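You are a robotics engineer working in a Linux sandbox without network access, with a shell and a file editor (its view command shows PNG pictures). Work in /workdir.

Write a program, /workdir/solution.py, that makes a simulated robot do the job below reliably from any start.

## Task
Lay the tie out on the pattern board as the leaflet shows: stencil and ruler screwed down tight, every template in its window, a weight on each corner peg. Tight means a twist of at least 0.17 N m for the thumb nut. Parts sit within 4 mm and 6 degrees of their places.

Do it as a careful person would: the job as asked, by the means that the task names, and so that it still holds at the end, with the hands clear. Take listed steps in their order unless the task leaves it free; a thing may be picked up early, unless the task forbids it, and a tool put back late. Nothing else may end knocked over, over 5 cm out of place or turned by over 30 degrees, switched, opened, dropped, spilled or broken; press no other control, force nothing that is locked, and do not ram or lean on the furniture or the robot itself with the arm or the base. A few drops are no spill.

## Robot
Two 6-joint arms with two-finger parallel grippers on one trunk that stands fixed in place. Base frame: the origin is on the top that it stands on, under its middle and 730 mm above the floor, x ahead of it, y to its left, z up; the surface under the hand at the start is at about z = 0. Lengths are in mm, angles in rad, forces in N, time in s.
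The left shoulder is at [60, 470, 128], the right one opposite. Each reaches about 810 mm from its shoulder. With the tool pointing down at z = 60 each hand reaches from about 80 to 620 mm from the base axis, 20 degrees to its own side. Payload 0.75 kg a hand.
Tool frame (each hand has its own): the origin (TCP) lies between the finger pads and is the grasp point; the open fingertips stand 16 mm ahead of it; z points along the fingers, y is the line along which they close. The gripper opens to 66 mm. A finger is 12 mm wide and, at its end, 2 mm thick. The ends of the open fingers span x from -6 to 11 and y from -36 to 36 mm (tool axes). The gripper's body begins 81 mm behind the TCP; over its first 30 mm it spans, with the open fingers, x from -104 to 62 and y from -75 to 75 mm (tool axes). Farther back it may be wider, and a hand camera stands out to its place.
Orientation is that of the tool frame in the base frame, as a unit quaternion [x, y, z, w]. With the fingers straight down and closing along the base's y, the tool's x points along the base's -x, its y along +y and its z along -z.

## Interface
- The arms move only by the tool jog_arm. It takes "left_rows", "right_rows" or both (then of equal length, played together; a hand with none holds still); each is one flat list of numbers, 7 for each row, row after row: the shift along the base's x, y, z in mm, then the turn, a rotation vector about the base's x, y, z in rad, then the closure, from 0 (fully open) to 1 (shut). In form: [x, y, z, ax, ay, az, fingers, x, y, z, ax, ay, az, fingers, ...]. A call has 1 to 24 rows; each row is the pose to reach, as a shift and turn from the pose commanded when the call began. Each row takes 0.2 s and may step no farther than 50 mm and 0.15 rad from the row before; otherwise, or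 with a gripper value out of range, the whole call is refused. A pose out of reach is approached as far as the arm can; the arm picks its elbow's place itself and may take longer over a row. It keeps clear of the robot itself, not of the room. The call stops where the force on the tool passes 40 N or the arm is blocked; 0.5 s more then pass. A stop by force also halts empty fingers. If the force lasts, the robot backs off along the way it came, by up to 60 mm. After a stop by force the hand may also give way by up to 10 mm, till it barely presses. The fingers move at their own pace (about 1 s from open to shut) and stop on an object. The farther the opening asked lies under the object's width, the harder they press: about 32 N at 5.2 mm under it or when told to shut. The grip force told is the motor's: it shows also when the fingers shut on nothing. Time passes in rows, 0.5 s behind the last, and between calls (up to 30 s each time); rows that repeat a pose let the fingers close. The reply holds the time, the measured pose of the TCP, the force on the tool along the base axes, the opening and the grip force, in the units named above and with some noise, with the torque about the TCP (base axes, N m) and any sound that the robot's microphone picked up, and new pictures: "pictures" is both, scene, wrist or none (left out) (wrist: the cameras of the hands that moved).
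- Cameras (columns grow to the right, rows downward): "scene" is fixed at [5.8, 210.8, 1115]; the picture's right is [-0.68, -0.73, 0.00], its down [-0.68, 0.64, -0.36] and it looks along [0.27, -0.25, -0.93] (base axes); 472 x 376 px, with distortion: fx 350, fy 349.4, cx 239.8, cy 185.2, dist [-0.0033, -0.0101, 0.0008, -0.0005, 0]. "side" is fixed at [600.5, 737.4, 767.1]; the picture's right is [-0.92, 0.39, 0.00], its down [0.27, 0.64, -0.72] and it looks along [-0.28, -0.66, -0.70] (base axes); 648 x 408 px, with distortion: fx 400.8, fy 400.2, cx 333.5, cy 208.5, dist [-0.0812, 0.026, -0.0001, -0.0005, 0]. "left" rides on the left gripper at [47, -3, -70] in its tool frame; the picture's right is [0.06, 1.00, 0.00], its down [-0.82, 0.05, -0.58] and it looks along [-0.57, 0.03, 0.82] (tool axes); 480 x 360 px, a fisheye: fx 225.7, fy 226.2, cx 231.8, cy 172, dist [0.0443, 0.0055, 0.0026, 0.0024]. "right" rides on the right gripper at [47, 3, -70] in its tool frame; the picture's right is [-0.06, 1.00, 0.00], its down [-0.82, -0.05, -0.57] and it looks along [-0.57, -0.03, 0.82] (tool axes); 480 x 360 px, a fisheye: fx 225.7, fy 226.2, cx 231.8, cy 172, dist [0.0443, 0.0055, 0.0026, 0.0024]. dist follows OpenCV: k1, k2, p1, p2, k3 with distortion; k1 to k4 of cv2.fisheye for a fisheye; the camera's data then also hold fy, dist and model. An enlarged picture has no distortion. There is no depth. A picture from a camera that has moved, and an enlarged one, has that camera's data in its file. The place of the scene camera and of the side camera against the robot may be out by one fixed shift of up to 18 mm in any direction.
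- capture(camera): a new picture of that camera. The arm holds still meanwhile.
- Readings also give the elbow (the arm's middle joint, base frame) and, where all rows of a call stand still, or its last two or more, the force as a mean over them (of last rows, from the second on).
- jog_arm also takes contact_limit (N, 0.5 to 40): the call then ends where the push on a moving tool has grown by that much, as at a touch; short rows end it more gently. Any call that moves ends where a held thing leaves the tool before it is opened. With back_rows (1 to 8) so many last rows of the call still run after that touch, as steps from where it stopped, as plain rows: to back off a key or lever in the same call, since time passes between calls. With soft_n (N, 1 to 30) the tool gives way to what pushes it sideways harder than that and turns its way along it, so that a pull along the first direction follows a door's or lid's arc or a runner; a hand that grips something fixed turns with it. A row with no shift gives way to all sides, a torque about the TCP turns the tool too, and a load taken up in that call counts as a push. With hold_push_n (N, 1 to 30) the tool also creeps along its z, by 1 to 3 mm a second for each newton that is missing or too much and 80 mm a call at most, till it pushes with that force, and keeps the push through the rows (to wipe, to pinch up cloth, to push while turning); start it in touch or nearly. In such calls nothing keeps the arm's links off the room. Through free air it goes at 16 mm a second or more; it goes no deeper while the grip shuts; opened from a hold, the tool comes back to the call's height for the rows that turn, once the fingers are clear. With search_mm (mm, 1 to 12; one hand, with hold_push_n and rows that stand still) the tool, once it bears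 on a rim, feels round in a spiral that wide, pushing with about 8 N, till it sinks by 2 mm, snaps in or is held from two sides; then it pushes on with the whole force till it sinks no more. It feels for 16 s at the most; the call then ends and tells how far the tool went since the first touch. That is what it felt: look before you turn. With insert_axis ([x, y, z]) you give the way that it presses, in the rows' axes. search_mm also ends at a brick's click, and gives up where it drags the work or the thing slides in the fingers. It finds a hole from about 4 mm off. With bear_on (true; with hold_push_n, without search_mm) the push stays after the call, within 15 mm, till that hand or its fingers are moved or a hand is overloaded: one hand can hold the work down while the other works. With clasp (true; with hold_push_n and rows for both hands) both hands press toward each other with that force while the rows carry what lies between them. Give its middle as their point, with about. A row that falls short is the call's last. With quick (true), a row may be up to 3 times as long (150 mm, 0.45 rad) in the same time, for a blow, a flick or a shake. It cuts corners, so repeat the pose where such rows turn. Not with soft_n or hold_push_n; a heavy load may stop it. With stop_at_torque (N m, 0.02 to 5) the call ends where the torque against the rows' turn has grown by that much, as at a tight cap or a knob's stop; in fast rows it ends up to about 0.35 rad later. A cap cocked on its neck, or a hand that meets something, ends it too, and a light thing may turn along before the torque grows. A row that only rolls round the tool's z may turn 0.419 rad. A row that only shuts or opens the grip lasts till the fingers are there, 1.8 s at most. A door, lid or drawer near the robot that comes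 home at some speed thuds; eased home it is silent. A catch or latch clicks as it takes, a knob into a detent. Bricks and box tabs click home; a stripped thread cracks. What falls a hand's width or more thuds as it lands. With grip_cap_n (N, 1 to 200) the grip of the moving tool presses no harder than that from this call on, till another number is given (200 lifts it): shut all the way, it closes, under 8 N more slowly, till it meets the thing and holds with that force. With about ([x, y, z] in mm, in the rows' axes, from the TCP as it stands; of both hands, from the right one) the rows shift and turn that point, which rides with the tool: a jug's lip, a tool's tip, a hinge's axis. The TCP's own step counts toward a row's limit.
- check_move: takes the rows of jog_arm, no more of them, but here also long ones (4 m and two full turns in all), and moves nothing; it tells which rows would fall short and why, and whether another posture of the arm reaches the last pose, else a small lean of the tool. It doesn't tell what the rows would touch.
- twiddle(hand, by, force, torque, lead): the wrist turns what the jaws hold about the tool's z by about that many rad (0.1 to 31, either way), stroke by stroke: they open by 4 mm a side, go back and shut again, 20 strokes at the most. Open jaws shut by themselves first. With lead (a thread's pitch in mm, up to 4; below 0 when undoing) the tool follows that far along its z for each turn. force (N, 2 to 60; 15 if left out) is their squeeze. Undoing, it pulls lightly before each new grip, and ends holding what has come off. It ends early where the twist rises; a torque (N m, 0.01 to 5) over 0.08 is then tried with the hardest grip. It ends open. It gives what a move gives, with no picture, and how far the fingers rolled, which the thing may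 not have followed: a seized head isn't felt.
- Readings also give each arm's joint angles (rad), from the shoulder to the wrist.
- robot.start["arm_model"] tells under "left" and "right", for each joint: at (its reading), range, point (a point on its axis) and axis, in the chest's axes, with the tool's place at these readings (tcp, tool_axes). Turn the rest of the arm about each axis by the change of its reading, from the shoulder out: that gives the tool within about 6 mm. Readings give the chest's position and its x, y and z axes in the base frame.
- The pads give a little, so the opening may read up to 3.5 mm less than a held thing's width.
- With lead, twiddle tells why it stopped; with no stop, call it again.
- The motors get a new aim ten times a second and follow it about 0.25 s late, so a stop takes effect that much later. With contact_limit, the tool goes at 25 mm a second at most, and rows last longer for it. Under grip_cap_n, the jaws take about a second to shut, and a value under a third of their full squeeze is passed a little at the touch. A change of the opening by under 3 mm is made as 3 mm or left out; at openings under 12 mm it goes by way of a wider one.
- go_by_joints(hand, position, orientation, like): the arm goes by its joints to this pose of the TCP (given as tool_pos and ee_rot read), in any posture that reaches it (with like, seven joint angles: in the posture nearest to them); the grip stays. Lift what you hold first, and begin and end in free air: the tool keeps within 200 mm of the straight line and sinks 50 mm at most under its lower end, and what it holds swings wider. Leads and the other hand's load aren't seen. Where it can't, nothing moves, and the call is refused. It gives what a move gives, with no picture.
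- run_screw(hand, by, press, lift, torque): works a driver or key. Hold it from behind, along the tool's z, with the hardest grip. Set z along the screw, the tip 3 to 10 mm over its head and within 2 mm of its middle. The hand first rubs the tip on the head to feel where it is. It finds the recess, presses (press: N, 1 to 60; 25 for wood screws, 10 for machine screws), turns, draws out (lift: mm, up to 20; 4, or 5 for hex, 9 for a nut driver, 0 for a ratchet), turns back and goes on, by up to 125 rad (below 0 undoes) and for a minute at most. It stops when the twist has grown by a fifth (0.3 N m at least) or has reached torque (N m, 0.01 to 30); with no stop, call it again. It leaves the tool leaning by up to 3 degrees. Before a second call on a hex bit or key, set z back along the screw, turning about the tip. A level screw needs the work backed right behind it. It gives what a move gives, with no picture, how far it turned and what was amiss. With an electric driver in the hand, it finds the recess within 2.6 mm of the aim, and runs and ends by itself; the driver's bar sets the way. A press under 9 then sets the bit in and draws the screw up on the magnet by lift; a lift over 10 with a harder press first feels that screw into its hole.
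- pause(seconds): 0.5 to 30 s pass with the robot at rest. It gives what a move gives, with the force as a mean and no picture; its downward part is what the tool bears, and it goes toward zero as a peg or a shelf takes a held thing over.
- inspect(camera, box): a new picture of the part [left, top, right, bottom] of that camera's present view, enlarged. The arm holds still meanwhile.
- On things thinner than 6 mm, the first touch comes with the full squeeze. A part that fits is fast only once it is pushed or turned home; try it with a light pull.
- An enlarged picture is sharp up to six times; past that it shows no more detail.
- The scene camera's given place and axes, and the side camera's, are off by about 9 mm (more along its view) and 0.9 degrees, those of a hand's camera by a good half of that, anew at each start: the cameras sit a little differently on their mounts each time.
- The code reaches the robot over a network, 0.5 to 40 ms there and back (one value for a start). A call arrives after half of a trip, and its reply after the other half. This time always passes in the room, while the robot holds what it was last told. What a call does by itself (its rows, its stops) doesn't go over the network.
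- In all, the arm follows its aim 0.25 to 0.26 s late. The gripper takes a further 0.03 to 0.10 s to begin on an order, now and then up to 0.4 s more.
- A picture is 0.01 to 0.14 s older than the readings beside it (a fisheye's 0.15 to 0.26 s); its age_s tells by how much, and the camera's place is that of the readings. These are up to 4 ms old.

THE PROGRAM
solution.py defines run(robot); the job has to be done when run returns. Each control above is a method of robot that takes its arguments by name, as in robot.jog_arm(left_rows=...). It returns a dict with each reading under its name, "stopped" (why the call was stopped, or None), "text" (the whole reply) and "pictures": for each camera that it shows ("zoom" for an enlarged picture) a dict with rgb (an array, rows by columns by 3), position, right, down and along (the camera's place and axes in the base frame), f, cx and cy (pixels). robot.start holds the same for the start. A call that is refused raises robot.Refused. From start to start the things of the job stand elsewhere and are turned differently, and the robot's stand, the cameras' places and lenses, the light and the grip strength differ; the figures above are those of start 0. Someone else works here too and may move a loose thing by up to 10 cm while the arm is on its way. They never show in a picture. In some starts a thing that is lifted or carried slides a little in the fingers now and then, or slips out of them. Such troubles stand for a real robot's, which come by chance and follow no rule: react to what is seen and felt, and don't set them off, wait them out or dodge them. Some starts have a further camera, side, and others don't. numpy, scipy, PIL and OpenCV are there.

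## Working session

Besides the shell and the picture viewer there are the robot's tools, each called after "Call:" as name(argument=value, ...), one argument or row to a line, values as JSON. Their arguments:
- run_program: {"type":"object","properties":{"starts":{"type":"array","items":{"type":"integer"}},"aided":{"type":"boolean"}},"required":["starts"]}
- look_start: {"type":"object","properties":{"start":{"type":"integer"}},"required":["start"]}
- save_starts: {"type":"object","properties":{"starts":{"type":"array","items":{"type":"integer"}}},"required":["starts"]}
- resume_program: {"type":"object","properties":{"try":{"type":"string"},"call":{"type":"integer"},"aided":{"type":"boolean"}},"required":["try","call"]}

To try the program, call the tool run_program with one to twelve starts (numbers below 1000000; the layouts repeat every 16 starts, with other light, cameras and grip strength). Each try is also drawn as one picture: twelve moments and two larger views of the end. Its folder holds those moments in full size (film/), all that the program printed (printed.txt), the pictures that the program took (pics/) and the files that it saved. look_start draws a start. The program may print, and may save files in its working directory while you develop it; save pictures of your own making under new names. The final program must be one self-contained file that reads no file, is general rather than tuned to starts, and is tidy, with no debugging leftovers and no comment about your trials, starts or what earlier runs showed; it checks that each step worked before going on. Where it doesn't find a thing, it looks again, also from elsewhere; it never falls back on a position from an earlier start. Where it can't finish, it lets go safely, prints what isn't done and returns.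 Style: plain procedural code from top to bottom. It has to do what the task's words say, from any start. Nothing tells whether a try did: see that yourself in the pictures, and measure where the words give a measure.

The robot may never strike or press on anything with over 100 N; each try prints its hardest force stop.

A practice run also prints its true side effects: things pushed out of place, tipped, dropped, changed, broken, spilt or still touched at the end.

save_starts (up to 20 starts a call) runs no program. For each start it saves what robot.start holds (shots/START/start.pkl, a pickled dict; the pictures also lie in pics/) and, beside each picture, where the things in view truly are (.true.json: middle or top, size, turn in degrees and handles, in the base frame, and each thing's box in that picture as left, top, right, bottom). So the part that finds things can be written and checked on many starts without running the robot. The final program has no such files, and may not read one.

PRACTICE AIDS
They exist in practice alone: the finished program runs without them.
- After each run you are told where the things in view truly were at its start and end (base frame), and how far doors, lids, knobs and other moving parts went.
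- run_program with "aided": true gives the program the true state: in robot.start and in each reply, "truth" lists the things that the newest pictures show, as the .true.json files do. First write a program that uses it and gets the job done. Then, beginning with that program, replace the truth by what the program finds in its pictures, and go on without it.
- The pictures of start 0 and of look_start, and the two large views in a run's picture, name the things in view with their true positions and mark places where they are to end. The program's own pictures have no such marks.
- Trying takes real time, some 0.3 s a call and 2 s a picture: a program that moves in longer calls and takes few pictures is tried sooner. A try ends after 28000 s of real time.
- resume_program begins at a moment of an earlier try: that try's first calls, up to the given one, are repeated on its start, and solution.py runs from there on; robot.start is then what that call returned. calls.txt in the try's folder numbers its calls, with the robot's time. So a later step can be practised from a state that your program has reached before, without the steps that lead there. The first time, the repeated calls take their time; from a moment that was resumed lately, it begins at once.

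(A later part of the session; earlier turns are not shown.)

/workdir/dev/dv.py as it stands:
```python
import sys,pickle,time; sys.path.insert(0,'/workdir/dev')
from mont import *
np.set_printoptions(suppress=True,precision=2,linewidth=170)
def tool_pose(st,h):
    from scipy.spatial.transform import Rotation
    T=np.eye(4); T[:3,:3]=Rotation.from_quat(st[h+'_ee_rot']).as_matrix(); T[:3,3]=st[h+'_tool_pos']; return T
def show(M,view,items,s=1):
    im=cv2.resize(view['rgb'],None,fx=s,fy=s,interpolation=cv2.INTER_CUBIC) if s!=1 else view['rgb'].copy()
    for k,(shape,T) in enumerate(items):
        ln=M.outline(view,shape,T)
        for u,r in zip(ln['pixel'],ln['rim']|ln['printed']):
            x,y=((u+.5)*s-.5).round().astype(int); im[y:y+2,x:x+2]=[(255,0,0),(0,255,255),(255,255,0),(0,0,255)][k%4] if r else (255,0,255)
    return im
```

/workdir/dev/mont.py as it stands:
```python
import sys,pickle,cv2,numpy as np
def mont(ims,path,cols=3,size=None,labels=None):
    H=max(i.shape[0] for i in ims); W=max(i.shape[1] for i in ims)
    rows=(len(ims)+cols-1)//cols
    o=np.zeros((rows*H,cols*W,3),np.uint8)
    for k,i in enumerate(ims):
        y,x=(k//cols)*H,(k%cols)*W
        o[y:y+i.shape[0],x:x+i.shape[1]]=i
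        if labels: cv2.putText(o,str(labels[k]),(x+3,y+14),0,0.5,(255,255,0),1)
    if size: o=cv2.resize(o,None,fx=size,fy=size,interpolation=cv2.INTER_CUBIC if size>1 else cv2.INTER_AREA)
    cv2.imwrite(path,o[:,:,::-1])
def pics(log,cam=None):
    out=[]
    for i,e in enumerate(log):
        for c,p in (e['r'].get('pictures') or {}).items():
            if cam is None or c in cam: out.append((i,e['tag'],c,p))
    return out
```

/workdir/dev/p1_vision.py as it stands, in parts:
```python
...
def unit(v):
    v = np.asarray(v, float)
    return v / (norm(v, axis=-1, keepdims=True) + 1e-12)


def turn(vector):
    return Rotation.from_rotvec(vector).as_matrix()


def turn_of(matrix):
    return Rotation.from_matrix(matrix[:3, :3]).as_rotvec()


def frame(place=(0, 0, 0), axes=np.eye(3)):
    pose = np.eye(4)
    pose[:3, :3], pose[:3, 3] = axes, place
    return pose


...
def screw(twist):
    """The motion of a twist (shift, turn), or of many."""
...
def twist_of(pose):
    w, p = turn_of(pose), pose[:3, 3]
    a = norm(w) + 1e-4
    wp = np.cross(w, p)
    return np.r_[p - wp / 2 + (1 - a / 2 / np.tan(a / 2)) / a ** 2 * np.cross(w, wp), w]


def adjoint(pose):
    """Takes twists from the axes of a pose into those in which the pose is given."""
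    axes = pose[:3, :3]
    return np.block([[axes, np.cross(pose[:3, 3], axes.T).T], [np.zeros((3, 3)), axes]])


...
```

View /workdir/start0/pics/000_scene.png

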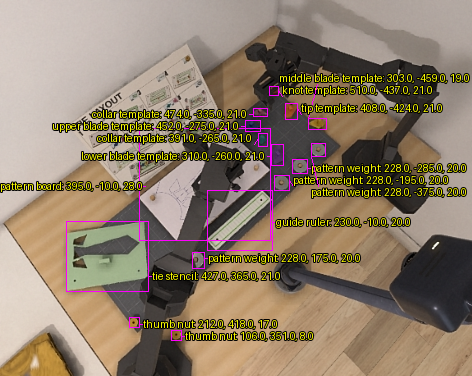

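```bash
cd /workdir && cat dev/e1.py && cat > dev/t0.py <<'E'
from dv import *
log=pickle.load(open('runs/004_start0/log.pkl','rb'))
P=pics(log)
for i,t,c,p in P: print(i,t,c,p['rgb'].shape)
E
python3 dev/t0.py; python3 - <<'E'
import json
t=json.load(open('/workdir/shots/0/pics/000_side.true.json')) if __import__('os').path.exists('/workdir/shots/0/pics/000_side.true.json') else None
print(json.dumps(t)[:3500])
E
ls shots/0 shots/0/pics v
```

```text
def run(robot):
    ST['r']=robot.start
    LOG.append(dict(name='start',tag='start',kw={},r=robot.start,st=robot.start))
    call(robot,'inspect','leaf',camera='scene',box=[60,30,260,200])
    look(robot,'left',[600,60,110],210,0,0.6,'leafL',boxes=((150,90,320,260),))
    look(robot,'left',[212,418,17],150,-0.3,0,'nutA',boxes=((190,130,270,210),))
    look(robot,'left',[228,175,20],150,-0.8,0,'weight',boxes=((170,110,290,230),))
    look(robot,'left',[228,175,20],170,-0.8,0.5,'weight2',boxes=((170,110,290,230),))
    look(robot,'left',[230,70,20],170,-1.2,0.5,'ruler2',boxes=((150,90,310,250),))
    look(robot,'left',[325,85,25],150,-0.8,0.4,'stud',boxes=((190,130,270,210),))
    look(robot,'left',[310,155,25],150,-0.8,0.4,'peg',boxes=((190,130,270,210),))
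    look(robot,'right',[600,-90,110],210,0.2,0.6,'leafR',boxes=((150,90,320,260),))
    look(robot,'right',[391,-265,21],150,0.3,0.0,'teal',boxes=((170,110,290,230),))
    look(robot,'right',[303,-459,19],150,0.3,0.0,'yellow',boxes=((170,110,290,230),))
    look(robot,'left',[427,365,21],150,0,0.0,'sthandle',boxes=((150,90,310,250),))
    save()
0 start scene (376, 472, 3)
0 start right (360, 480, 3)
0 start left (360, 480, 3)
0 start side (408, 648, 3)
1 leaf zoom (376, 472, 3)
4 leafL left (360, 480, 3)
5 leafL zoom (480, 480, 3)
8 nutA left (360, 480, 3)
9 nutA zoom (480, 480, 3)
12 weight left (360, 480, 3)
13 weight zoom (480, 480, 3)
16 weight2 left (360, 480, 3)
17 weight2 zoom (480, 480, 3)
20 ruler2 left (360, 480, 3)
21 ruler2 zoom (480, 480, 3)
24 stud left (360, 480, 3)
25 stud zoom (480, 480, 3)
28 peg left (360, 480, 3)
29 peg zoom (480, 480, 3)
32 leafR right (360, 480, 3)
33 leafR zoom (480, 480, 3)
36 teal right (360, 480, 3)
37 teal zoom (480, 480, 3)
40 yellow right (360, 480, 3)
41 yellow zoom (480, 480, 3)
44 sthandle left (360, 480, 3)
45 sthandle zoom (480, 480, 3)
{"time_s": 0.0, "things": [{"name": "pattern board", "centre": [395.0, -10.0, 28.0], "size": [380.0, 220.0, 37.0], "yaw": -90.0, "tilt": 0, "foot_top_z": [9.0, 46.0], "box": [241, 158, 368, 278]}, {"name": "tie stencil", "centre": [427.0, 365.0, 21.0], "size": [240.0, 176.0, 24.0], "yaw": -124.0, "tilt": 0, "foot_top_z": [9.0, 33.0], "box": [287, 280, 395, 404]}, {"name": "guide ruler", "centre": [230.0, -10.0, 20.0], "size": [240.0, 45.0, 5.0], "yaw": -90.0, "tilt": 0, "foot_top_z": [17.0, 22.0], "box": [331, 166, 383, 224]}, {"name": "knot template", "centre": [510.0, -437.0, 21.0], "size": [35.0, 41.0, 24.0], "yaw": -137.0, "tilt": 0, "foot_top_z": [9.0, 33.0], "box": [214, 131, 229,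 142]}, {"name": "upper blade template", "centre": [452.0, -275.0, 21.0], "size": [48.0, 35.0, 24.0], "yaw": -176.0, "tilt": 0, "foot_top_z": [9.0, 33.0], "box": [243, 153, 258, 166]}, {"name": "middle blade template", "centre": [303.0, -459.0, 19.0], "size": [57.0, 46.0, 24.0], "yaw": 18.0, "tilt": 17, "foot_top_z": [-2.0, 40.0], "box": [276, 114, 287, 125]}, {"name": "lower blade template", "centre": [310.0, -260.0, 21.0], "size": [61.0, 58.0, 24.0], "yaw": -100.0, "tilt": 0, "foot_top_z": [9.0, 33.0], "box": [287, 145, 307, 157]}, {"name": "tip template", "centre": [408.0, -424.0, 21.0], "size": [60.0, 60.0, 24.0], "yaw": -114.0, "tilt": 0, "foot_top_z": [9.0, 33.0], "box": [244, 127, 263, 138]}, {"name": "collar template", "centre": [474.0, -335.0, 21.0], "size": [44.0, 33.0, 24.0], "yaw": -110.0, "tilt": 0, "foot_top_z": [9.0, 33.0], "box": [236, 145, 246, 156]}, {"name": "collar template", "centre": [391.0, -265.0, 21.0], "size": [44.0, 33.0, 24.0], "yaw": -75.0, "tilt": 0, "foot_top_z": [9.0, 33.0], "box": [264, 150, 279, 161]}, {"name": "pattern weight", "centre": [228.0, 175.0, 20.0], "size": [50.0, 50.0, 5.0], "yaw": -90.0, "tilt": 0, "foot_top_z": [17.0, 22.0], "box": [378, 231, 398, 247]}, {"name": "pattern weight", "centre": [228.0, -195.0, 20.0], "size": [50.0, 50.0, 5.0], "yaw": -90.0, "tilt": 0, "foot_top_z": [17.0, 22.0], "box": [322, 150, 338, 161]}, {"name": "pattern weight", "centre": [228.0, -285.0, 20.0], "size": [50.0, 50.0, 5.0], "yaw": -90.0, "tilt": 0, "foot_top_z": [17.0, 22.0], "box": [312, 135, 327, 145]}, {"name": "pattern weight", "centre": [228.0, -375.0, 20.0], "size": [50.0, 50.0, 5.0], "yaw": -90.0, "tilt": 0, "foot_top_z": [17.0, 22.0], "box": [302, 121, 317, 131]}, {"name": "thumb nut", "centre": [106.0, 351.0, 8.0], "size": [25.0, 25.0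, 15.0], "yaw": -86.0, "tilt": 0, "foot_top_z": [0.0, 15.0], "box": [465, 273, 477, 285]}, {"name": "thumb nut", "centre": [212.0, 418.0, 17.0], "size": [25.0, 25.0, 15.0], "yaw": -103.0, "tilt": 0, "foot_top_z": [9.0, 24.0], "box": [444, 311, 457, 325]}]}
shots/0:
pics
start.pkl

shots/0/pics:
000_left.json
000_left.png
000_left.true.json
000_right.json
000_right.png
000_right.true.json
000_scene.json
000_scene.png
000_scene.true.json
000_side.json
000_side.png
000_side.true.json

v:
a.png
b.png
s0_left.png
s0_right.png
s0_scene.png
s0_side.png
```

View /workdir/start0/pics/000_side.png

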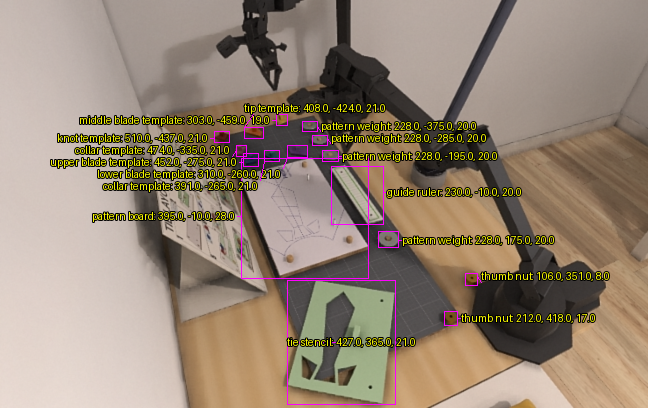

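```bash
cd /workdir && cat > dev/t0.py <<'E'
from dv import *
log=pickle.load(open('runs/004_start0/log.pkl','rb'))
P=pics(log)
S=[p for p in P if p[0] in (9,13,17,20,21,25)]
mont([p[3]['rgb'] for p in S],'v/a.png',3,labels=[p[1] for p in S])
S=[p for p in P if p[0] in (5,33,4,32)]
mont([p[3]['rgb'] for p in S],'v/b.png',2,1.3,labels=[p[1] for p in S])
E
python3 dev/t0.py
```

```text
(no output)
```

View /workdir/v/a.png

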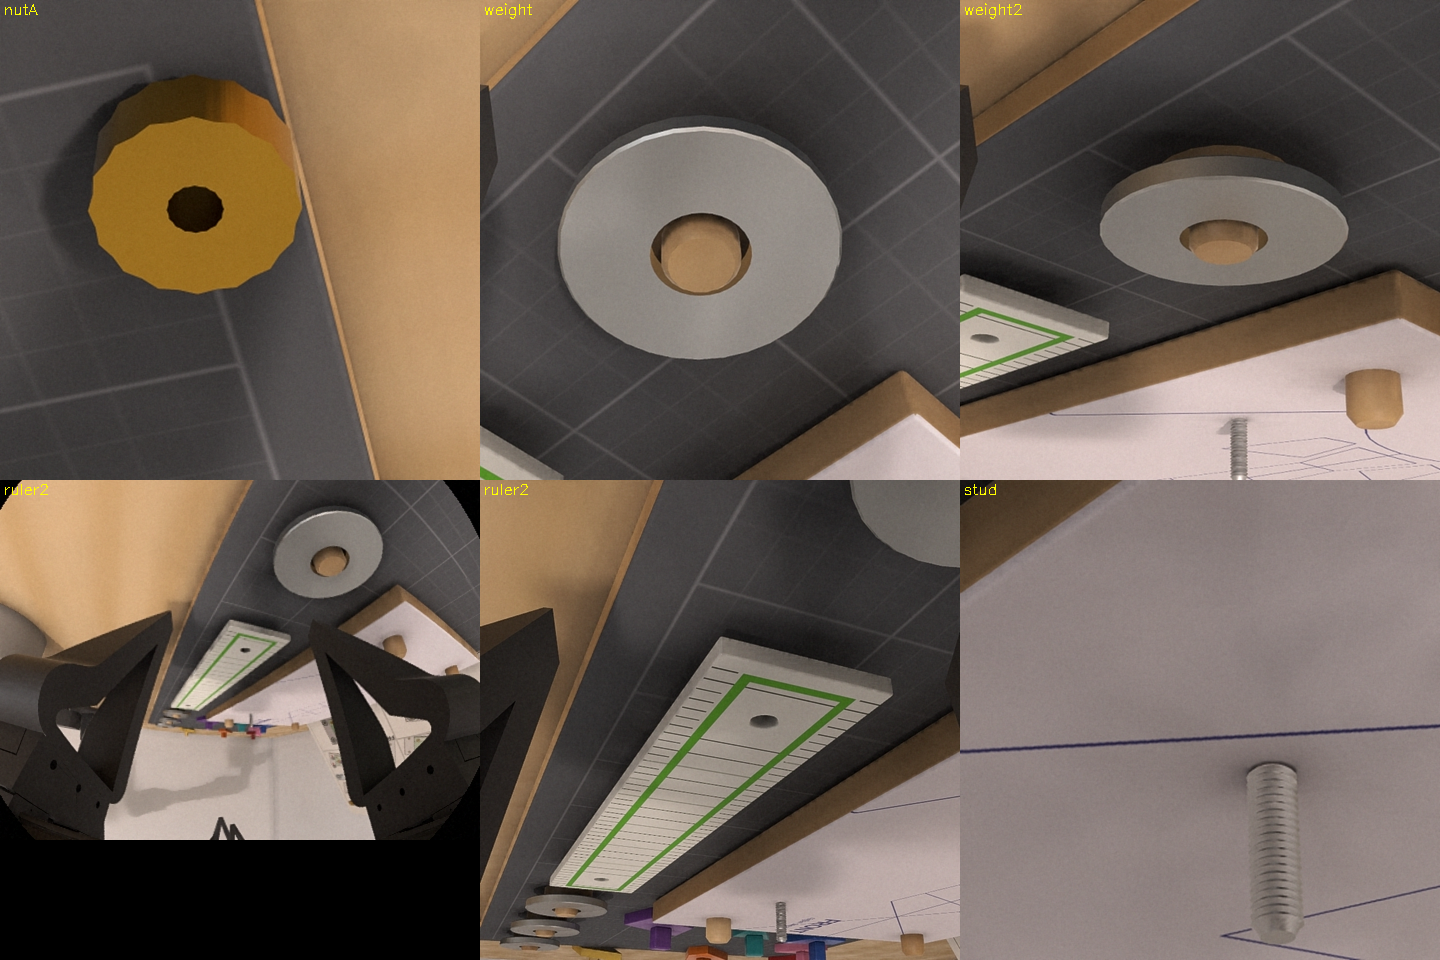

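View /workdir/v/b.png

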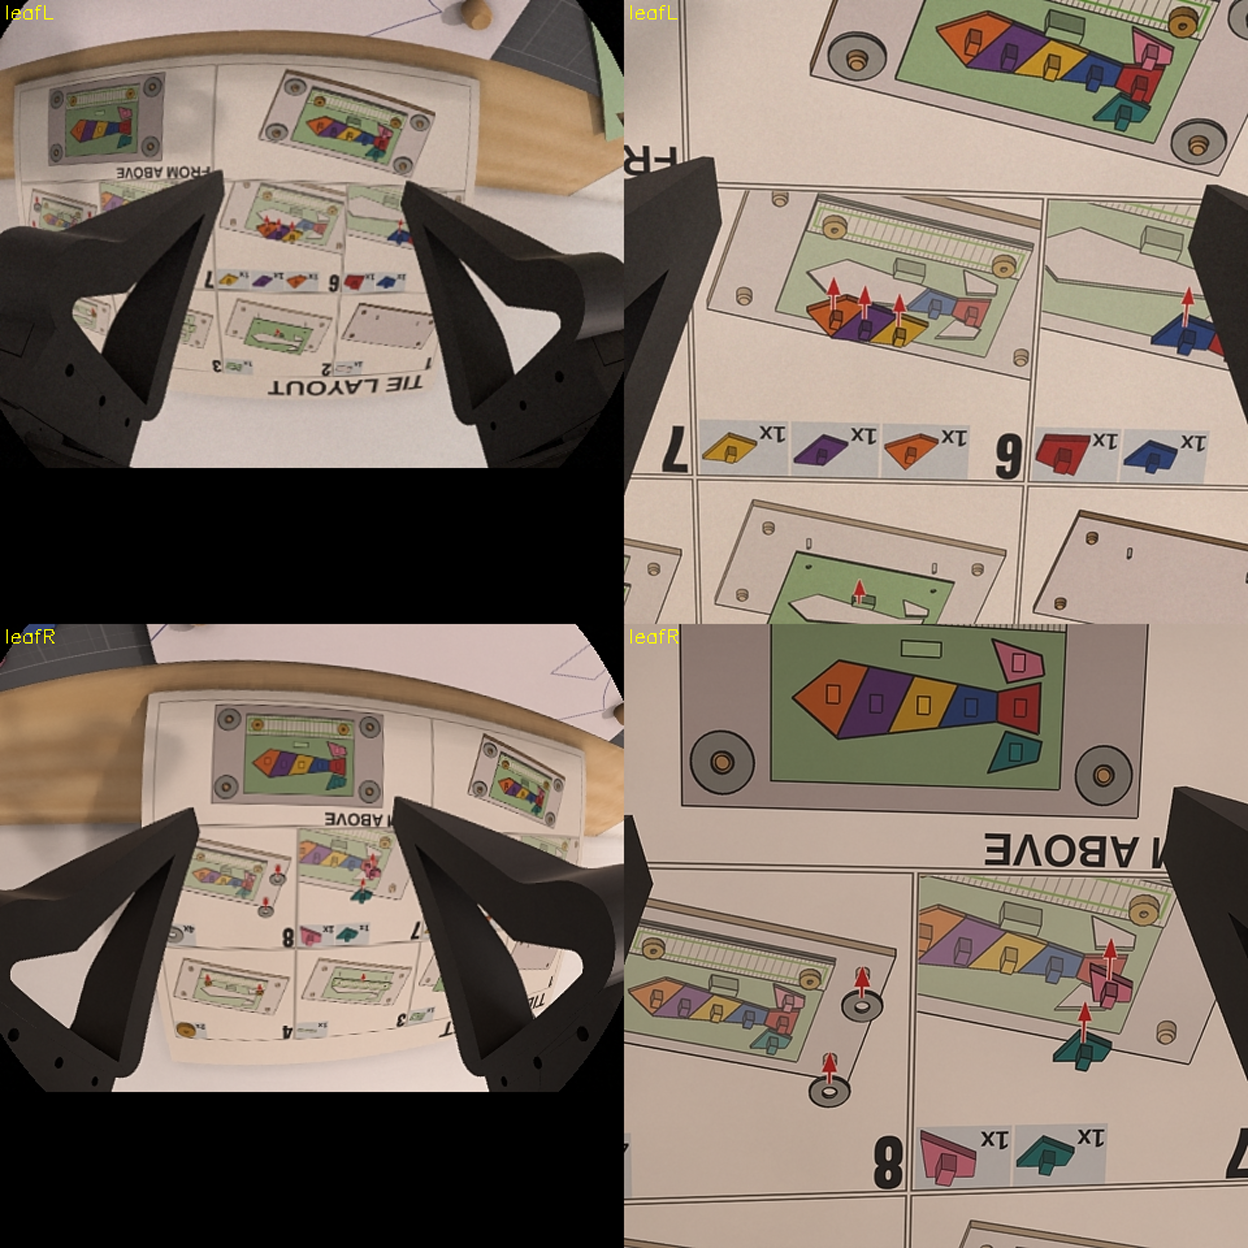

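```bash
cd /workdir && cat dev/k1.py && cat > dev/s1.py <<'E'
from dv import *
from p1_vision import *
K=pickle.load(open('dev/kin.pkl','rb'))
for k in list(K)[:4]:
    G=K[k]; D=G['D']; i0=[i for i,d in enumerate(D) if d['tag']=='step'][0]
    print(k)
    cmd=np.cumsum([(0,0,0)]+[(1,0,0)]*3+[(-1,0,0)]*4+[(0,1,0)]*3+[(0,-1,0)]*4+[(0,0,-4)]*2+[(0,0,4)]*2,0)
    S=D[i0-1:]
    T0=S[0]['T']; V0=G['B']@inv(S[0]['fit']['pose'])@inv(G['X'])
    for c,d in zip(cmd,S):
        V=G['B']@inv(d['fit']['pose'])@inv(G['X'])
        print('  ',c,'read',d['T'][:3,3]-T0[:3,3],np.degrees(turn_of(d['T']@inv(T0))),' seen',V[:3,3]-V0[:3,3],np.degrees(turn_of(V@inv(V0))))
E
python3 dev/s1.py
```

```text
from dv import *
import p1_vision as M
from p1_vision import *
mounts=pickle.load(open('dev/mounts.pkl','rb'))
out={}; ims=[]
for run in('006_start4','006_start8','006_start12'):
    L=pickle.load(open(f'runs/{run}/log.pkl','rb'))
    b=[t for t in L[0]['r']['truth'] if t['name']=='pattern board'][0]; B=flat(*b['centre'][:2],21,np.radians(b['yaw']+90))
    for h in('right','left'):
        X=mounts[run,h]; fs=placed(finger_shape(66),inv(X)); white=white_of(L[0]['r']['pictures'][h]['rgb']); D=[]; t0=time.time()
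        for i,t,c,p in pics(L,[h]):
            if t not in('cal','step'): continue
            v=prepared(p,white,[fs]); T=tool_pose(L[i]['st'],h); E=T@X
            sp=doubt(inv(X)@frame((0,0,-150)),6,[2.5,2.5,2])
            f=search(v,SHAPES['board'],inv(E)@B,sp)
            D.append(dict(i=i,tag=t,q=np.array(L[i]['st'][h+'_joint angles']),T=T,fit=f,kw=L[i]['kw'],st=L[i]['st']))
            if len(D) in (3,12): ims.append(show(M,v,[(SHAPES['board'],f['pose'])]))
        print(run,h,round(time.time()-t0),np.array([d['fit']['share'] for d in D]))
        out[run,h]=dict(D=D,B=B,X=X,am=L[0]['r']['arm_model'][h],st0=L[0]['r'][h+'_joint angles'])
pickle.dump(out,open('dev/kin.pkl','wb')); mont(ims,'v/a.png',4)
('006_start4', 'right')
   [0 0 0] read [0. 0. 0.] [ 0. -0. -0.]  seen [0. 0. 0.] [ 0. -0. -0.]
   [1 0 0] read [ 0.7  1.1 -0.3] [-0.05  0.1  -0.  ]  seen [ 0.31  1.15 -0.05] [-0.28  0.36 -0.2 ]
   [2 0 0] read [ 1.2  1.9 -0.1] [-0.05  0.1  -0.  ]  seen [0.89 1.94 0.07] [-0.26  0.34 -0.2 ]
   [3 0 0] read [1.6 2.4 0.1] [-0.05  0.1  -0.  ]  seen [1.32 2.45 0.32] [-0.24  0.34 -0.2 ]
   [2 0 0] read [1.5 2.6 0.3] [ 0. -0. -0.]  seen [1.37 2.52 0.37] [-0.23  0.33 -0.2 ]
   [1 0 0] read [1.5 2.6 0.3] [ 0. -0. -0.]  seen [1.36 2.58 0.34] [-0.23  0.33 -0.21]
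   [0 0 0] read [1.6 2.8 0.3] [ 0. -0. -0.]  seen [1.41 2.74 0.28] [-0.18  0.31 -0.2 ]
   [-1  0  0] read [1.5 2.8 0.2] [ 0. -0. -0.]  seen [1.33 2.73 0.19] [-0.2   0.32 -0.2 ]
   [-1  1  0] read [1.1 3.  0.2] [ 0. -0. -0.]  seen [0.98 2.96 0.14] [-0.21  0.32 -0.24]
   [-1  2  0] read [0.3 3.5 0.2] [ 0. -0. -0.]  seen [0.18 3.66 0.15] [-0.21  0.32 -0.22]
   [-1  3  0] read [-0.3  4.3  0. ] [ 0. -0. -0.]  seen [-0.61  4.39  0.16] [-0.2   0.31 -0.22]
   [-1  2  0] read [-0.3  4.4  0. ] [ 0. -0. -0.]  seen [-0.68  4.51  0.21] [-0.2   0.32 -0.21]
   [-1  1  0] read [-0.3  4.4  0. ] [ 0. -0. -0.]  seen [-0.71  4.53  0.18] [-0.2   0.31 -0.2 ]
   [-1  0  0] read [-0.4  4.4  0. ] [ 0. -0. -0.]  seen [-0.73  4.53  0.14] [-0.2   0.32 -0.21]
   [-1 -1  0] read [-1.   3.9 -0.8] [-0.2   0.16 -0.  ]  seen [-1.16  4.   -0.6 ] [-0.31  0.4  -0.2 ]
   [-1 -1 -4] read [-0.7  3.7 -2.6] [ 0. -0. -0.]  seen [-1.14  4.02 -2.64] [-0.18  0.31 -0.18]
   [-1 -1 -8] read [-0.6  4.1 -5.4] [ 0.2  -0.16  0.  ]  seen [-1.    4.21 -5.28] [ 0.04  0.15 -0.14]
   [-1 -1 -4] read [-1.6  2.6 -5.2] [-0.2   0.16 -0.  ]  seen [-2.06  2.8  -5.26] [-0.38  0.46 -0.18]
   [-1 -1  0] read [-2.7  1.5 -4.7] [-0.5   0.52 -0.01]  seen [-2.95  1.56 -4.55] [-0.75  0.76 -0.21]
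('006_start4', 'left')
   [0 0 0] read [0. 0. 0.] [-0.  0.  0.]  seen [0. 0. 0.] [ 0. -0. -0.]
   [1 0 0] read [ 0.3 -0.2 -0.3] [ 0.1  -0.05 -0.1 ]  seen [ 1.32 -1.6  -0.5 ] [ 0.15  0.09 -0.25]
   [2 0 0] read [ 1.4 -0.2 -0.6] [ 0.1  -0.05 -0.1 ]  seen [ 2.5  -1.81 -0.78] [ 0.18  0.11 -0.25]
   [3 0 0] read [ 2.2  0.5 -0.5] [ 0.1  -0.05 -0.1 ]  seen [ 3.18 -1.19 -0.52] [ 0.24  0.19 -0.25]
   [2 0 0] read [ 2.3  0.4 -0.5] [ 0.1  -0.05 -0.1 ]  seen [ 3.36 -1.18 -0.49] [ 0.23  0.17 -0.25]
   [1 0 0] read [ 2.4  0.4 -0.5] [ 0.1  -0.05 -0.1 ]  seen [ 3.42 -1.2  -0.51] [ 0.23  0.15 -0.24]
   [0 0 0] read [ 2.6  0.1 -0.6] [-0.05 -0.1  -0.1 ]  seen [ 3.72 -1.55 -0.57] [ 0.12  0.09 -0.25]
   [-1  0  0] read [ 2.7  0.  -0.9] [-0.05 -0.1  -0.1 ]  seen [ 3.75 -1.64 -0.9 ] [ 0.09  0.07 -0.25]
   [-1  1  0] read [ 1.9  0.6 -1.9] [ 0.1  -0.05 -0.1 ]  seen [ 3.15 -0.86 -2.03] [ 0.26  0.17 -0.25]
   [-1  2  0] read [ 1.5  1.3 -3.3] [ 0.15  0.05 -0.1 ]  seen [ 2.62 -0.15 -3.48] [ 0.38  0.25 -0.25]
   [-1  3  0] read [ 1.3  2.2 -4.3] [ 0.36  0.21 -0.1 ]  seen [ 2.18  0.56 -4.43] [ 0.5   0.35 -0.26]
   [-1  2  0] read [ 1.3  2.2 -4.3] [ 0.36  0.21 -0.1 ]  seen [ 2.19  0.6  -4.4 ] [ 0.5   0.34 -0.25]
   [-1  1  0] read [ 1.2  2.4 -4.2] [ 0.36  0.21 -0.1 ]  seen [ 2.09  0.77 -4.28] [ 0.56  0.37 -0.24]
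   [-1  0  0] read [ 1.1  2.5 -3.8] [ 0.36  0.21 -0.1 ]  seen [ 2.    0.87 -3.96] [ 0.6   0.4  -0.24]
   [-1 -1  0] read [ 1.4  1.7 -2.8] [ 0.31  0.11 -0.1 ]  seen [ 2.5   0.17 -3.01] [ 0.45  0.3  -0.24]
   [-1 -1 -4] read [ 2.3  0.2 -2.9] [-0.1  -0.21 -0.1 ]  seen [ 3.43 -1.21 -3.01] [ 0.07  0.02 -0.28]
   [-1 -1 -8] read [ 3.1 -0.7 -3.5] [-0.46 -0.42 -0.1 ]  seen [ 4.22 -2.38 -3.53] [-0.28 -0.21 -0.31]
   [-1 -1 -4] read [ 2.3  0.2 -3.4] [-0.1  -0.21 -0.1 ]  seen [ 3.46 -1.32 -3.7 ] [ 0.04  0.01 -0.29]
   [-1 -1  0] read [ 1.4  1.3 -2.4] [ 0.31  0.11 -0.1 ]  seen [ 2.71 -0.2  -2.42] [ 0.42  0.29 -0.25]
('006_start8', 'right')
   [0 0 0] read [0. 0. 0.] [ 0. -0.  0.]  seen [0. 0. 0.] [ 0.  0. -0.]
   [1 0 0] read [1.  0.5 0.2] [ 0.05 -0.1   0.1 ]  seen [1.09 0.58 0.21] [ 0.13 -0.08  0.13]
   [2 0 0] read [2.2 1.1 0.6] [ 0.2  -0.16  0.1 ]  seen [2.18 1.42 0.45] [ 0.19 -0.17  0.13]
   [3 0 0] read [ 3.7  1.  -0.2] [ 0.05 -0.1  -0.  ]  seen [ 3.89  0.96 -0.3 ] [ 0.2  -0.16  0.12]
   [2 0 0] read [ 3.8  1.1 -0.2] [ 0.05 -0.1  -0.  ]  seen [ 4.02  1.02 -0.25] [ 0.2  -0.17  0.1 ]
   [1 0 0] read [ 3.9  1.1 -0.1] [ 0.05 -0.1  -0.  ]  seen [ 4.14  1.04 -0.2 ] [ 0.21 -0.16  0.1 ]
   [0 0 0] read [ 4.1  1.3 -0.2] [ 0.2  -0.16 -0.  ]  seen [ 4.27  1.2  -0.26] [ 0.24 -0.21  0.09]
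   [-1  0  0] read [ 4.   0.8 -0.8] [ 0.05 -0.1  -0.  ]  seen [ 4.17  1.05 -0.79] [ 0.23 -0.21  0.08]
   [-1  1  0] read [ 3.9  0.7 -0.8] [ 0.05 -0.1  -0.  ]  seen [ 4.08  0.95 -0.88] [ 0.2  -0.18  0.08]
   [-1  2  0] read [ 3.8  0.6 -0.8] [ 0.05 -0.1  -0.  ]  seen [ 3.98  0.8  -0.85] [ 0.17 -0.13  0.1 ]
   [-1  3  0] read [ 3.7  0.6 -0.7] [ 0.05 -0.1  -0.  ]  seen [ 3.87  0.74 -0.8 ] [ 0.13 -0.1   0.05]
   [-1  2  0] read [ 3.7  0.7 -0.7] [ 0.05 -0.1  -0.  ]  seen [ 3.88  0.83 -0.75] [ 0.13 -0.11  0.06]
   [-1  1  0] read [ 3.7  0.7 -0.7] [-0.05 -0.15  0.  ]  seen [ 3.91  0.87 -0.72] [ 0.14 -0.1   0.06]
   [-1  0  0] read [ 3.7  0.7 -0.7] [-0.05 -0.15  0.  ]  seen [ 3.92  0.93 -0.77] [ 0.15 -0.13  0.06]
   [-1 -1  0] read [ 3.7  0.7 -0.8] [-0.05 -0.15  0.  ]  seen [ 3.9   0.86 -0.83] [ 0.14 -0.12  0.06]
   [-1 -1 -4] read [ 3.5  0.5 -4.1] [ 0.1  -0.21 -0.  ]  seen [ 3.66  0.53 -4.06] [ 0.21 -0.2   0.  ]
   [-1 -1 -8] read [ 3.7  0.7 -6.1] [ 0.3  -0.36 -0.16]  seen [ 3.92  0.7  -6.28] [ 0.38 -0.35 -0.04]
   [-1 -1 -4] read [ 2.8 -0.4 -6.2] [-0.06 -0.15 -0.15]  seen [ 2.97 -0.33 -6.35] [ 0.08 -0.09 -0.02]
   [-1 -1  0] read [ 2.  -2.3 -6.2] [-0.56  0.11  0.01]  seen [ 2.07 -2.12 -6.18] [-0.41  0.19  0.06]
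('006_start8', 'left')
   [0 0 0] read [0. 0. 0.] [-0. -0. -0.]  seen [0. 0. 0.] [ 0. -0.  0.]
   [1 0 0] read [ 1.3 -0.7  0.2] [-0. -0. -0.]  seen [ 1.75 -0.57  0.14] [-0.01 -0.01 -0.31]
   [2 0 0] read [ 1.5 -0.8 -0.2] [ 0.1  -0.05 -0.  ]  seen [ 1.89 -0.6  -0.24] [ 0.01  0.02 -0.32]
   [3 0 0] read [ 3.1 -0.7 -0.2] [-0. -0. -0.]  seen [ 3.36 -0.54 -0.35] [-0.01 -0.   -0.34]
   [2 0 0] read [ 3.3 -0.7 -0.2] [-0. -0. -0.]  seen [ 3.73 -0.5  -0.09] [-0.04 -0.01 -0.33]
   [1 0 0] read [ 3.6 -1.  -0.2] [-0.05 -0.1   0.  ]  seen [ 4.06 -0.9  -0.14] [-0.12 -0.1  -0.31]
   [0 0 0] read [ 3.6 -1.  -0.3] [-0.05 -0.1   0.  ]  seen [ 4.13 -0.9  -0.2 ] [-0.13 -0.09 -0.3 ]
   [-1  0  0] read [ 3.9 -1.1 -0.1] [-0.1  -0.21  0.  ]  seen [ 4.27 -1.02 -0.31] [-0.17 -0.13 -0.3 ]
   [-1  1  0] read [ 3.9 -1.1 -0.8] [-0.1  -0.21  0.11]  seen [ 4.16 -0.89 -0.91] [-0.16 -0.12 -0.28]
   [-1  2  0] read [ 3.2 -0.1 -2.5] [ 0.1  -0.05  0.1 ]  seen [ 3.44  0.06 -2.54] [ 0.01  0.02 -0.28]
   [-1  3  0] read [ 2.6  0.5 -3.6] [0.15 0.06 0.1 ]  seen [ 2.91  0.75 -3.61] [ 0.17  0.13 -0.28]
   [-1  2  0] read [ 2.6  0.6 -3.6] [0.15 0.06 0.1 ]  seen [ 2.91  0.82 -3.61] [ 0.16  0.13 -0.27]
   [-1  1  0] read [ 2.6  0.7 -3.6] [0.31 0.11 0.1 ]  seen [ 2.78  0.99 -3.58] [ 0.19  0.14 -0.27]
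   [-1  0  0] read [ 2.4  0.9 -3.4] [0.36 0.21 0.1 ]  seen [ 2.63  1.18 -3.46] [ 0.26  0.21 -0.27]
   [-1 -1  0] read [ 2.5  0.8 -3.3] [0.36 0.21 0.1 ]  seen [ 2.7   1.08 -3.34] [ 0.24  0.19 -0.28]
   [-1 -1 -4] read [ 3.6 -0.4 -3.2] [-0.1  -0.21  0.11]  seen [ 3.87 -0.4  -3.35] [-0.17 -0.15 -0.25]
   [-1 -1 -8] read [ 4.4 -1.6 -4.3] [-0.5  -0.52  0.11]  seen [ 4.7  -1.43 -4.29] [-0.49 -0.42 -0.22]
   [-1 -1 -4] read [ 3.3 -0.4 -4.4] [-0.05 -0.1   0.1 ]  seen [ 3.64 -0.19 -4.47] [-0.13 -0.12 -0.25]
   [-1 -1  0] read [ 2.6  0.3 -2.6] [0.15 0.06 0.1 ]  seen [ 3.01  0.55 -2.95] [ 0.15  0.13 -0.29]
```

```bash
cd /workdir && python3 - <<'E'
import pickle
log=pickle.load(open('runs/006_start4/log.pkl','rb'))
e=[e for e in log if e['tag']=='step']
print(e[0]['r']['text']); print(e[0]['r'].keys())
for x in e[:18]: print(x['r']['time_s'],x['r']['right_ft_force'],x['r']['right_wrist_torque'],x['r']['right_joint angles'])
print(log[0]['r']['arm_model']['left'])
E
```

```text
time_s: 125.9
left_tool_pos: [327.7, 421.6, 227.4]
left_ee_rot: [0.0, 1.0, -0.011, -0.004]
left_ft_force: [0.9, -0.2, 0.6]
left_wrist_torque: [0.0, 0.04, -0.02]
left_gripper_width: 66.0
left_grasp_force: 0.0
left_joint angles: [0.162, -0.284, 0.0, 1.874, 0.023, 1.557, 0.161]
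left_elbow: [32.9, 474.0, 432.9]
right_tool_pos: [357.0, -104.3, 103.3]
right_ee_rot: [-0.433, 0.901, -0.01, 0.005]
right_ft_force: [-2.5, -4.4, 0.6]
right_wrist_torque: [0.02, -0.07, 0.05]
right_gripper_width: 66.0
right_grasp_force: 0.0
right_joint angles: [0.899, 0.433, 0.0, 1.381, -0.023, 1.328, 0.009]
right_elbow: [172.0, -328.9, 375.1]
right joints allow a turn about the tool's z of: [2.967, -2.967]
chest position: [0.0, 0.1, 128.2]
chest axes: [[1.0, 0.0, 0.0], [0.0, 1.0, 0.0], [0.0, 0.0, 1.0]]
dict_keys(['stopped', 'text', 'time_s', 'left_tool_pos', 'left_ee_rot', 'left_ft_force', 'left_wrist_torque', 'left_gripper_width', 'left_grasp_force', 'left_joint angles', 'left_elbow', 'right_tool_pos', 'right_ee_rot', 'right_ft_force', 'right_wrist_torque', 'right_gripper_width', 'right_grasp_force', 'right_joint angles', 'right_elbow', "right joints allow a turn about the tool's z of", 'chest position', 'chest axes', 'truth', 'pictures'])
125.9 [-2.5, -4.4, 0.6] [0.02, -0.07, 0.05] [0.899, 0.433, 0.0, 1.381, -0.023, 1.328, 0.009]
126.8 [-2.5, -3.9, -0.5] [0.01, -0.1, 0.05] [0.899, 0.436, 0.0, 1.375, -0.023, 1.33, 0.009]
127.8 [-2.5, -2.9, -0.5] [0.01, -0.08, 0.0] [0.899, 0.438, 0.0, 1.372, -0.023, 1.332, 0.009]
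128.7 [-0.5, -1.4, -0.8] [-0.03, -0.06, 0.02] [0.899, 0.438, 0.0, 1.372, -0.023, 1.332, 0.009]
129.6 [-0.3, -0.2, 0.7] [-0.01, -0.02, 0.05] [0.899, 0.438, 0.0, 1.372, -0.023, 1.332, 0.009]
130.5 [2.0, 1.3, 0.3] [-0.06, 0.03, 0.06] [0.899, 0.438, 0.0, 1.372, -0.023, 1.332, 0.009]
131.4 [0.7, 1.3, 0.1] [-0.07, 0.0, 0.06] [0.899, 0.438, 0.0, 1.372, -0.023, 1.332, 0.009]
132.4 [0.6, -0.6, 0.6] [0.05, -0.02, 0.07] [0.899, 0.438, 0.0, 1.372, -0.023, 1.332, 0.009]
133.3 [-0.6, -2.1, -0.5] [0.02, -0.06, 0.05] [0.902, 0.438, 0.0, 1.372, -0.023, 1.332, 0.01]
134.2 [-1.6, -2.3, -0.3] [0.01, -0.03, 0.09] [0.904, 0.438, 0.0, 1.372, -0.023, 1.332, 0.014]
135.2 [-1.3, -3.1, -0.3] [0.01, -0.05, 0.06] [0.904, 0.438, 0.0, 1.372, -0.023, 1.332, 0.014]
136.1 [-0.6, 0.0, 0.5] [-0.05, 0.0, 0.03] [0.904, 0.438, 0.0, 1.372, -0.023, 1.332, 0.014]
137.0 [0.4, -0.4, 0.1] [0.02, -0.02, 0.02] [0.904, 0.438, 0.0, 1.372, -0.023, 1.332, 0.014]
137.9 [2.0, 1.9, 0.8] [-0.02, 0.0, 0.01] [0.904, 0.438, 0.0, 1.374, -0.023, 1.332, 0.014]
138.9 [2.2, 1.7, -0.1] [-0.05, 0.04, 0.01] [0.904, 0.438, 0.0, 1.381, -0.023, 1.321, 0.014]
139.8 [1.3, 1.1, 1.0] [-0.03, -0.02, 0.01] [0.904, 0.438, 0.0, 1.389, -0.023, 1.307, 0.014]
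140.7 [-0.6, -1.5, 0.3] [0.03, -0.05, 0.0] [0.904, 0.438, 0.0, 1.389, -0.023, 1.318, 0.014]
141.6 [-1.1, -1.8, -0.1] [0.05, -0.05, -0.01] [0.904, 0.438, 0.0, 1.388, -0.023, 1.328, 0.014]
{'at': [1.12294, 0.83182, 0.0, 0.2789, 0.00087, 2.05373, 1.11404], 'range': [[-3.05433, 3.05433], [-1.81514, 1.22173], [0.0, 0.0], [0.03491, 3.10669], [-3.05433, 3.05433], [-1.8326, 2.19911], [-3.05433, 3.05433]], 'point': [[60.0, 470.0, -48.0], [60.0, 470.0, 0.0], [60.0, 470.0, 0.0], [173.4, 234.0, 158.1], [251.0, 72.4, 246.9], [289.8, -8.3, 291.2], [288.7, -6.2, 186.5]], 'axis': [[0.0, 0.0, -1.0], [0.9014, 0.4331, 0.0], [0.0, 0.0, 0.0], [0.9014, 0.4331, 0.0], [-0.3881, 0.8076, -0.444], [0.9015, 0.4327, -0.0008], [0.0106, -0.0203, 0.9997]], 'slides': [False, False, False, False, False, False, False], 'tcp': [287.8, -4.3, 91.6], 'tool_axes': [[-0.9999, 0.0083, 0.01], [0.0085, 0.9998, 0.0202], [-0.0098, 0.0203, -0.9997]]}
```

```bash
cd /workdir && cat > dev/s2.py <<'E'
from dv import *
from p1_vision import *
J=[0,1,3,4,5,6]
def model(am):
    a=unit(np.array(am['axis'])[J]); p=np.array(am['point'])[J]+[0,0,128]
    u,_,v=np.linalg.svd(np.array(am['tool_axes']).T)
    return dict(tw=np.c_[np.cross(p,a),a],at=np.array(am['at'])[J],T=frame(np.array(am['tcp'])+[0,0,128],u@v))
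def chain(m,q):
    S=screw(m['tw']*(q-m['at'])[:,None]); T=np.eye(4); Jc=[]
    for k in range(6): Jc.append(adjoint(T)@m['tw'][k]); T=T@S[k]
    return T@m['T'],np.array(Jc).T
def ik(m,T,q):
    for _ in range(6):
        F,Jc=chain(m,q); q=q+np.linalg.solve(Jc,twist_of(T@inv(F)))
    return q
if __name__=='__main__':
 for run in('006_start4','006_start8','006_start12'):
  L=pickle.load(open(f'runs/{run}/log.pkl','rb'))
  for h in('right','left'):
    m=model(L[0]['r']['arm_model'][h]); C=tool_pose(L[0]['st'],h); qp=np.array(L[0]['st'][h+'_joint angles'])[J]; R=[]; qcp=qp
    for e in L[1:]:
        if e['name']!='jog_arm' or h+'_rows' not in e['kw']: continue
        r=np.array(e['kw'][h+'_rows'][-7:]); C=frame(C[:3,3]+r[:3],turn(r[3:6])@C[:3,:3])
        qr=np.array(e['st'][h+'_joint angles'])[J]; T=tool_pose(e['st'],h)
        q=ik(m,T,qr); qc=ik(m,C,qr)
        rp=np.array(e['kw'][h+'_rows'][-21:-14]) if len(e['kw'][h+'_rows'])>=21 else r*0
        Cp=frame(C[:3,3]-r[:3]+rp[:3],turn(rp[3:6])@turn(-r[3:6])@C[:3,:3]); dq=qc-ik(m,Cp,qr)
        F,Jc=chain(m,q); W=np.r_[e['st'][h+'_ft_force'],np.array(e['st'][h+'_wrist_torque'])*1000+np.cross(F[:3,3],e['st'][h+'_ft_force'])]
        R.append((e['tag'],dq,qc-q,q-qr,Jc.T@W/1000,e['r']['stopped'],'reach' in e['r']['text'])); qp=q
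    print(run,h,[i for i,r in enumerate(R) if r[5] or r[6]])
    D=np.array([r[1] for r in R if r[0]=='cal']); E=np.array([r[2] for r in R if r[0]=='cal'])*1000; Q=np.array([r[3] for r in R])*1000;  Tq=np.array([r[4] for r in R if r[0]=='cal'])
    for j in range(6):
        up=D[:,j]>.02; dn=D[:,j]<-.02
        print('  j',j+1,'up %.1f sd %.1f  dn %.1f sd %.1f  n %d %d'%(np.median(E[up,j]),E[up,j].std(),np.median(E[dn,j]),E[dn,j].std(),up.sum(),dn.sum()),' ik-read %.2f sd %.2f'%(Q[:,j].mean(),Q[:,j].std()),' kp',np.polyfit(E[:,j]/1000,Tq[:,j],1),'corr %.2f'%np.corrcoef(E[:,j],Tq[:,j])[0,1])
    if run=='006_start4':
        for r in R[-19:]: print('     ',r[2]*1000)
E
python3 dev/s2.py
```

```text
006_start4 right [29, 30]
  j 1 up 7.5 sd 2880.6  dn 6.7 sd 1191.2  n 8 11  ik-read 0.21 sd 0.76  kp [-0.01 -0.01] corr -0.03
  j 2 up -1.8 sd 237.7  dn -369.0 sd 711.3  n 14 11  ik-read 0.00 sd 0.80  kp [0.08 0.21] corr 0.12
  j 3 up 6.9 sd 311.0  dn 2.0 sd 567.8  n 11 18  ik-read 0.43 sd 1.07  kp [0.19 0.13] corr 0.08
  j 4 up -21.8 sd 3479.6  dn -21.0 sd 36222.4  n 16 15  ik-read -0.34 sd 1.05  kp [0.   0.01] corr 0.03
  j 5 up -27.8 sd 938.5  dn -271.2 sd 730.1  n 19 5  ik-read -0.44 sd 1.33  kp [0.13 0.14] corr 0.14
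  j 6 up 38.5 sd 32227.7  dn 12.6 sd 5510.4  n 20 16  ik-read -0.00 sd 1.23  kp [0.   0.02] corr 0.01
      [ 243.65 -554.15  834.33 -312.51 -644.69 3447.46]
      [ 240.21 -555.88  838.52 -310.85 -648.06 3443.07]
      [ 237.01 -556.59  841.07 -309.18 -650.8  3438.89]
      [ 239.42 -556.84  841.43 -309.94 -648.25 3442.08]
      [ 242.63 -558.15  842.86 -311.61 -647.47 3446.3 ]
      [ 245.75 -560.2   845.49 -313.28 -647.14 3450.44]
      [ 248.82 -561.37  846.34 -314.93 -645.92 3454.49]
      [ 249.34 -558.18  842.71 -315.58 -645.05 3455.32]
      [ 248.8  -554.95  839.01 -316.2  -644.18 3455.07]
      [ 248.18 -553.14  836.89 -316.82 -643.48 3454.75]
      [ 246.62 -556.28  840.46 -316.2  -644.35 3452.9 ]
      [ 245.18 -559.14  843.59 -315.57 -645.05 3451.16]
      [ 243.57 -561.8   846.36 -314.92 -645.62 3449.23]
      [ 241.75 -565.79  848.54 -314.24 -648.77 3447.08]
      [ 242.52 -556.98  847.49 -320.33 -651.34 3455.5 ]
      [ 242.17 -550.08  846.26 -326.71 -651.85 3463.06]
      [ 242.45 -557.47  839.33 -320.25 -647.21 3455.24]
      [ 242.79 -564.64  833.25 -315.95 -642.73 3448.29]
      [ -89.21 -725.28  498.42 -134.91 -180.52 2910.13]
006_start4 left []
  j 1 up 8.3 sd 6.7  dn 7.1 sd 4.6  n 7 9  ik-read -0.23 sd 0.66  kp [-11.55   0.06] corr -0.26
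  j 2 up 16.6 sd 15.9  dn -4.0 sd 14.8  n 12 7  ik-read 0.45 sd 0.95  kp [-1.2   0.14] corr -0.06
  j 3 up 13.7 sd 16.3  dn -16.3 sd 23.8  n 9 13  ik-read -0.24 sd 1.33  kp [-17.02   0.22] corr -0.35
  j 4 up -25.2 sd 10.6  dn -17.5 sd 25.2  n 10 11  ik-read 0.01 sd 1.06  kp [-1.43 -0.  ] corr -0.24
  j 5 up -11.8 sd 25.2  dn -35.0 sd 26.6  n 12 8  ik-read -0.26 sd 1.41  kp [5.26 0.28] corr 0.17
  j 6 up 14.7 sd 16.0  dn 14.2 sd 17.4  n 16 20  ik-read -0.02 sd 1.39  kp [0.32 0.01] corr 0.11
      [  3.27  11.76  -9.53 -23.6  -17.41   8.59]
      [  3.44  11.31  -9.83 -23.56 -16.71   8.72]
      [  3.98  13.82 -13.69 -23.53 -15.4    9.23]
      [  5.65  11.17  -9.25 -23.56 -17.15  10.94]
      [  7.46   8.8   -5.31 -23.6  -18.71  12.77]
      [  9.41   7.22  -3.02 -24.52 -16.71  14.97]
      [ 11.1    4.36   0.73 -24.55 -17.56  16.69]
      [  8.96   2.2    0.91 -23.65 -18.3   14.4 ]
      [  8.32  -0.21   0.13 -24.58 -16.91  14.02]
      [  7.9   -4.07   3.13 -24.61 -20.54  13.64]
      [  9.12  -1.22  -1.61 -24.62 -18.63  14.84]
      [ 10.43   2.51  -7.47 -24.63 -16.48  16.12]
      [ 11.61   6.21 -12.26 -24.64 -15.37  17.26]
      [ 11.95   8.26 -12.26 -23.72 -15.61  17.35]
      [ 11.53  11.62  -4.54 -23.69 -17.75  17.15]
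      [ 12.07  15.37   0.81 -24.6  -19.68  18.12]
      [ 11.53  11.21  -5.57 -23.69 -16.31  17.16]
      [ 11.46   7.45  -9.54 -23.72 -17.52  16.84]
      [ 12.51   7.08  18.79 -20.87 -23.61  15.24]
006_start8 right [28, 29]
  j 1 up 11.5 sd 1887.4  dn 2.0 sd 183.5  n 9 13  ik-read 0.02 sd 0.72  kp [-0.07  0.09] corr -0.21
  j 2 up -4.4 sd 214.5  dn -502.0 sd 899.6  n 16 10  ik-read -0.13 sd 0.85  kp [0.1  0.19] corr 0.16
  j 3 up 7.9 sd 814.6  dn 4.4 sd 363.0  n 11 19  ik-read 0.05 sd 1.21  kp [-0.19  0.13] corr -0.09
  j 4 up -2.0 sd 5319.3  dn -21.3 sd 5062.0  n 18 13  ik-read -0.01 sd 1.23  kp [0. 0.] corr 0.18
  j 5 up -16.2 sd 560.1  dn -714.7 sd 2729.9  n 19 6  ik-read 0.21 sd 1.39  kp [0.08 0.08] corr 0.14
  j 6 up 29.0 sd 5345.4  dn 10.2 sd 4787.7  n 21 15  ik-read -0.27 sd 1.36  kp [-0. -0.] corr -0.30
006_start8 left []
  j 1 up -3.0 sd 5.4  dn 0.0 sd 5.6  n 7 8  ik-read -0.11 sd 0.89  kp [-13.56  -0.03] corr -0.28
  j 2 up 5.7 sd 8.3  dn -14.6 sd 3.8  n 11 7  ik-read -0.08 sd 0.89  kp [15.08  0.3 ] corr 0.51
  j 3 up 3.6 sd 7.1  dn -16.7 sd 12.0  n 10 14  ik-read -0.06 sd 1.22  kp [-65.24  -0.08] corr -0.70
  j 4 up -2.5 sd 15.1  dn 10.4 sd 21.8  n 10 14  ik-read 0.06 sd 1.26  kp [-1.56  0.02] corr -0.24
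  j 5 up 4.2 sd 12.2  dn -4.3 sd 9.6  n 13 9  ik-read 0.09 sd 1.40  kp [19.16  0.27] corr 0.29
  j 6 up -9.8 sd 12.1  dn -1.6 sd 15.7  n 17 19  ik-read -0.07 sd 1.41  kp [0.99 0.  ] corr 0.30
006_start12 right [28, 29]
  j 1 up -6.8 sd 6.8  dn 5.1 sd 1236.7  n 5 14  ik-read 0.18 sd 0.74  kp [0.03 0.07] corr 0.10
  j 2 up -5.8 sd 236.4  dn -367.6 sd 285.6  n 16 9  ik-read -0.03 sd 0.84  kp [-0.31  0.07] corr -0.20
  j 3 up -1.4 sd 913.4  dn -8.9 sd 352.2  n 11 17  ik-read -0.32 sd 1.23  kp [ 0.24 -0.04] corr 0.11
  j 4 up -6.5 sd 36730.6  dn -4.5 sd 2896.3  n 19 12  ik-read 0.38 sd 1.28  kp [-0.    0.03] corr -0.10
  j 5 up -0.7 sd 1124.3  dn -695.6 sd 868.8  n 17 7  ik-read 0.00 sd 1.23  kp [-0.12  0.04] corr -0.14
  j 6 up 12.0 sd 3522.0  dn 8.8 sd 35001.6  n 16 20  ik-read -0.09 sd 1.34  kp [0.   0.01] corr 0.09
006_start12 left []
  j 1 up 7.2 sd 6.5  dn 7.4 sd 4.8  n 7 9  ik-read 0.07 sd 0.69  kp [-7.34 -0.07] corr -0.18
  j 2 up 17.1 sd 14.0  dn -6.9 sd 11.6  n 11 6  ik-read 0.15 sd 0.75  kp [-0.35  0.18] corr -0.01
  j 3 up 16.7 sd 15.6  dn -8.7 sd 20.8  n 8 14  ik-read -0.33 sd 1.36  kp [-21.88   0.26] corr -0.40
  j 4 up -24.8 sd 14.0  dn -23.3 sd 26.2  n 13 12  ik-read -0.07 sd 1.12  kp [-1.39 -0.03] corr -0.27
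  j 5 up -11.9 sd 24.6  dn -27.6 sd 30.7  n 11 8  ik-read 0.08 sd 1.51  kp [6.02 0.29] corr 0.19
  j 6 up 10.6 sd 16.3  dn 12.4 sd 17.5  n 17 19  ik-read -0.27 sd 1.55  kp [ 0.4 -0. ] corr 0.13
```

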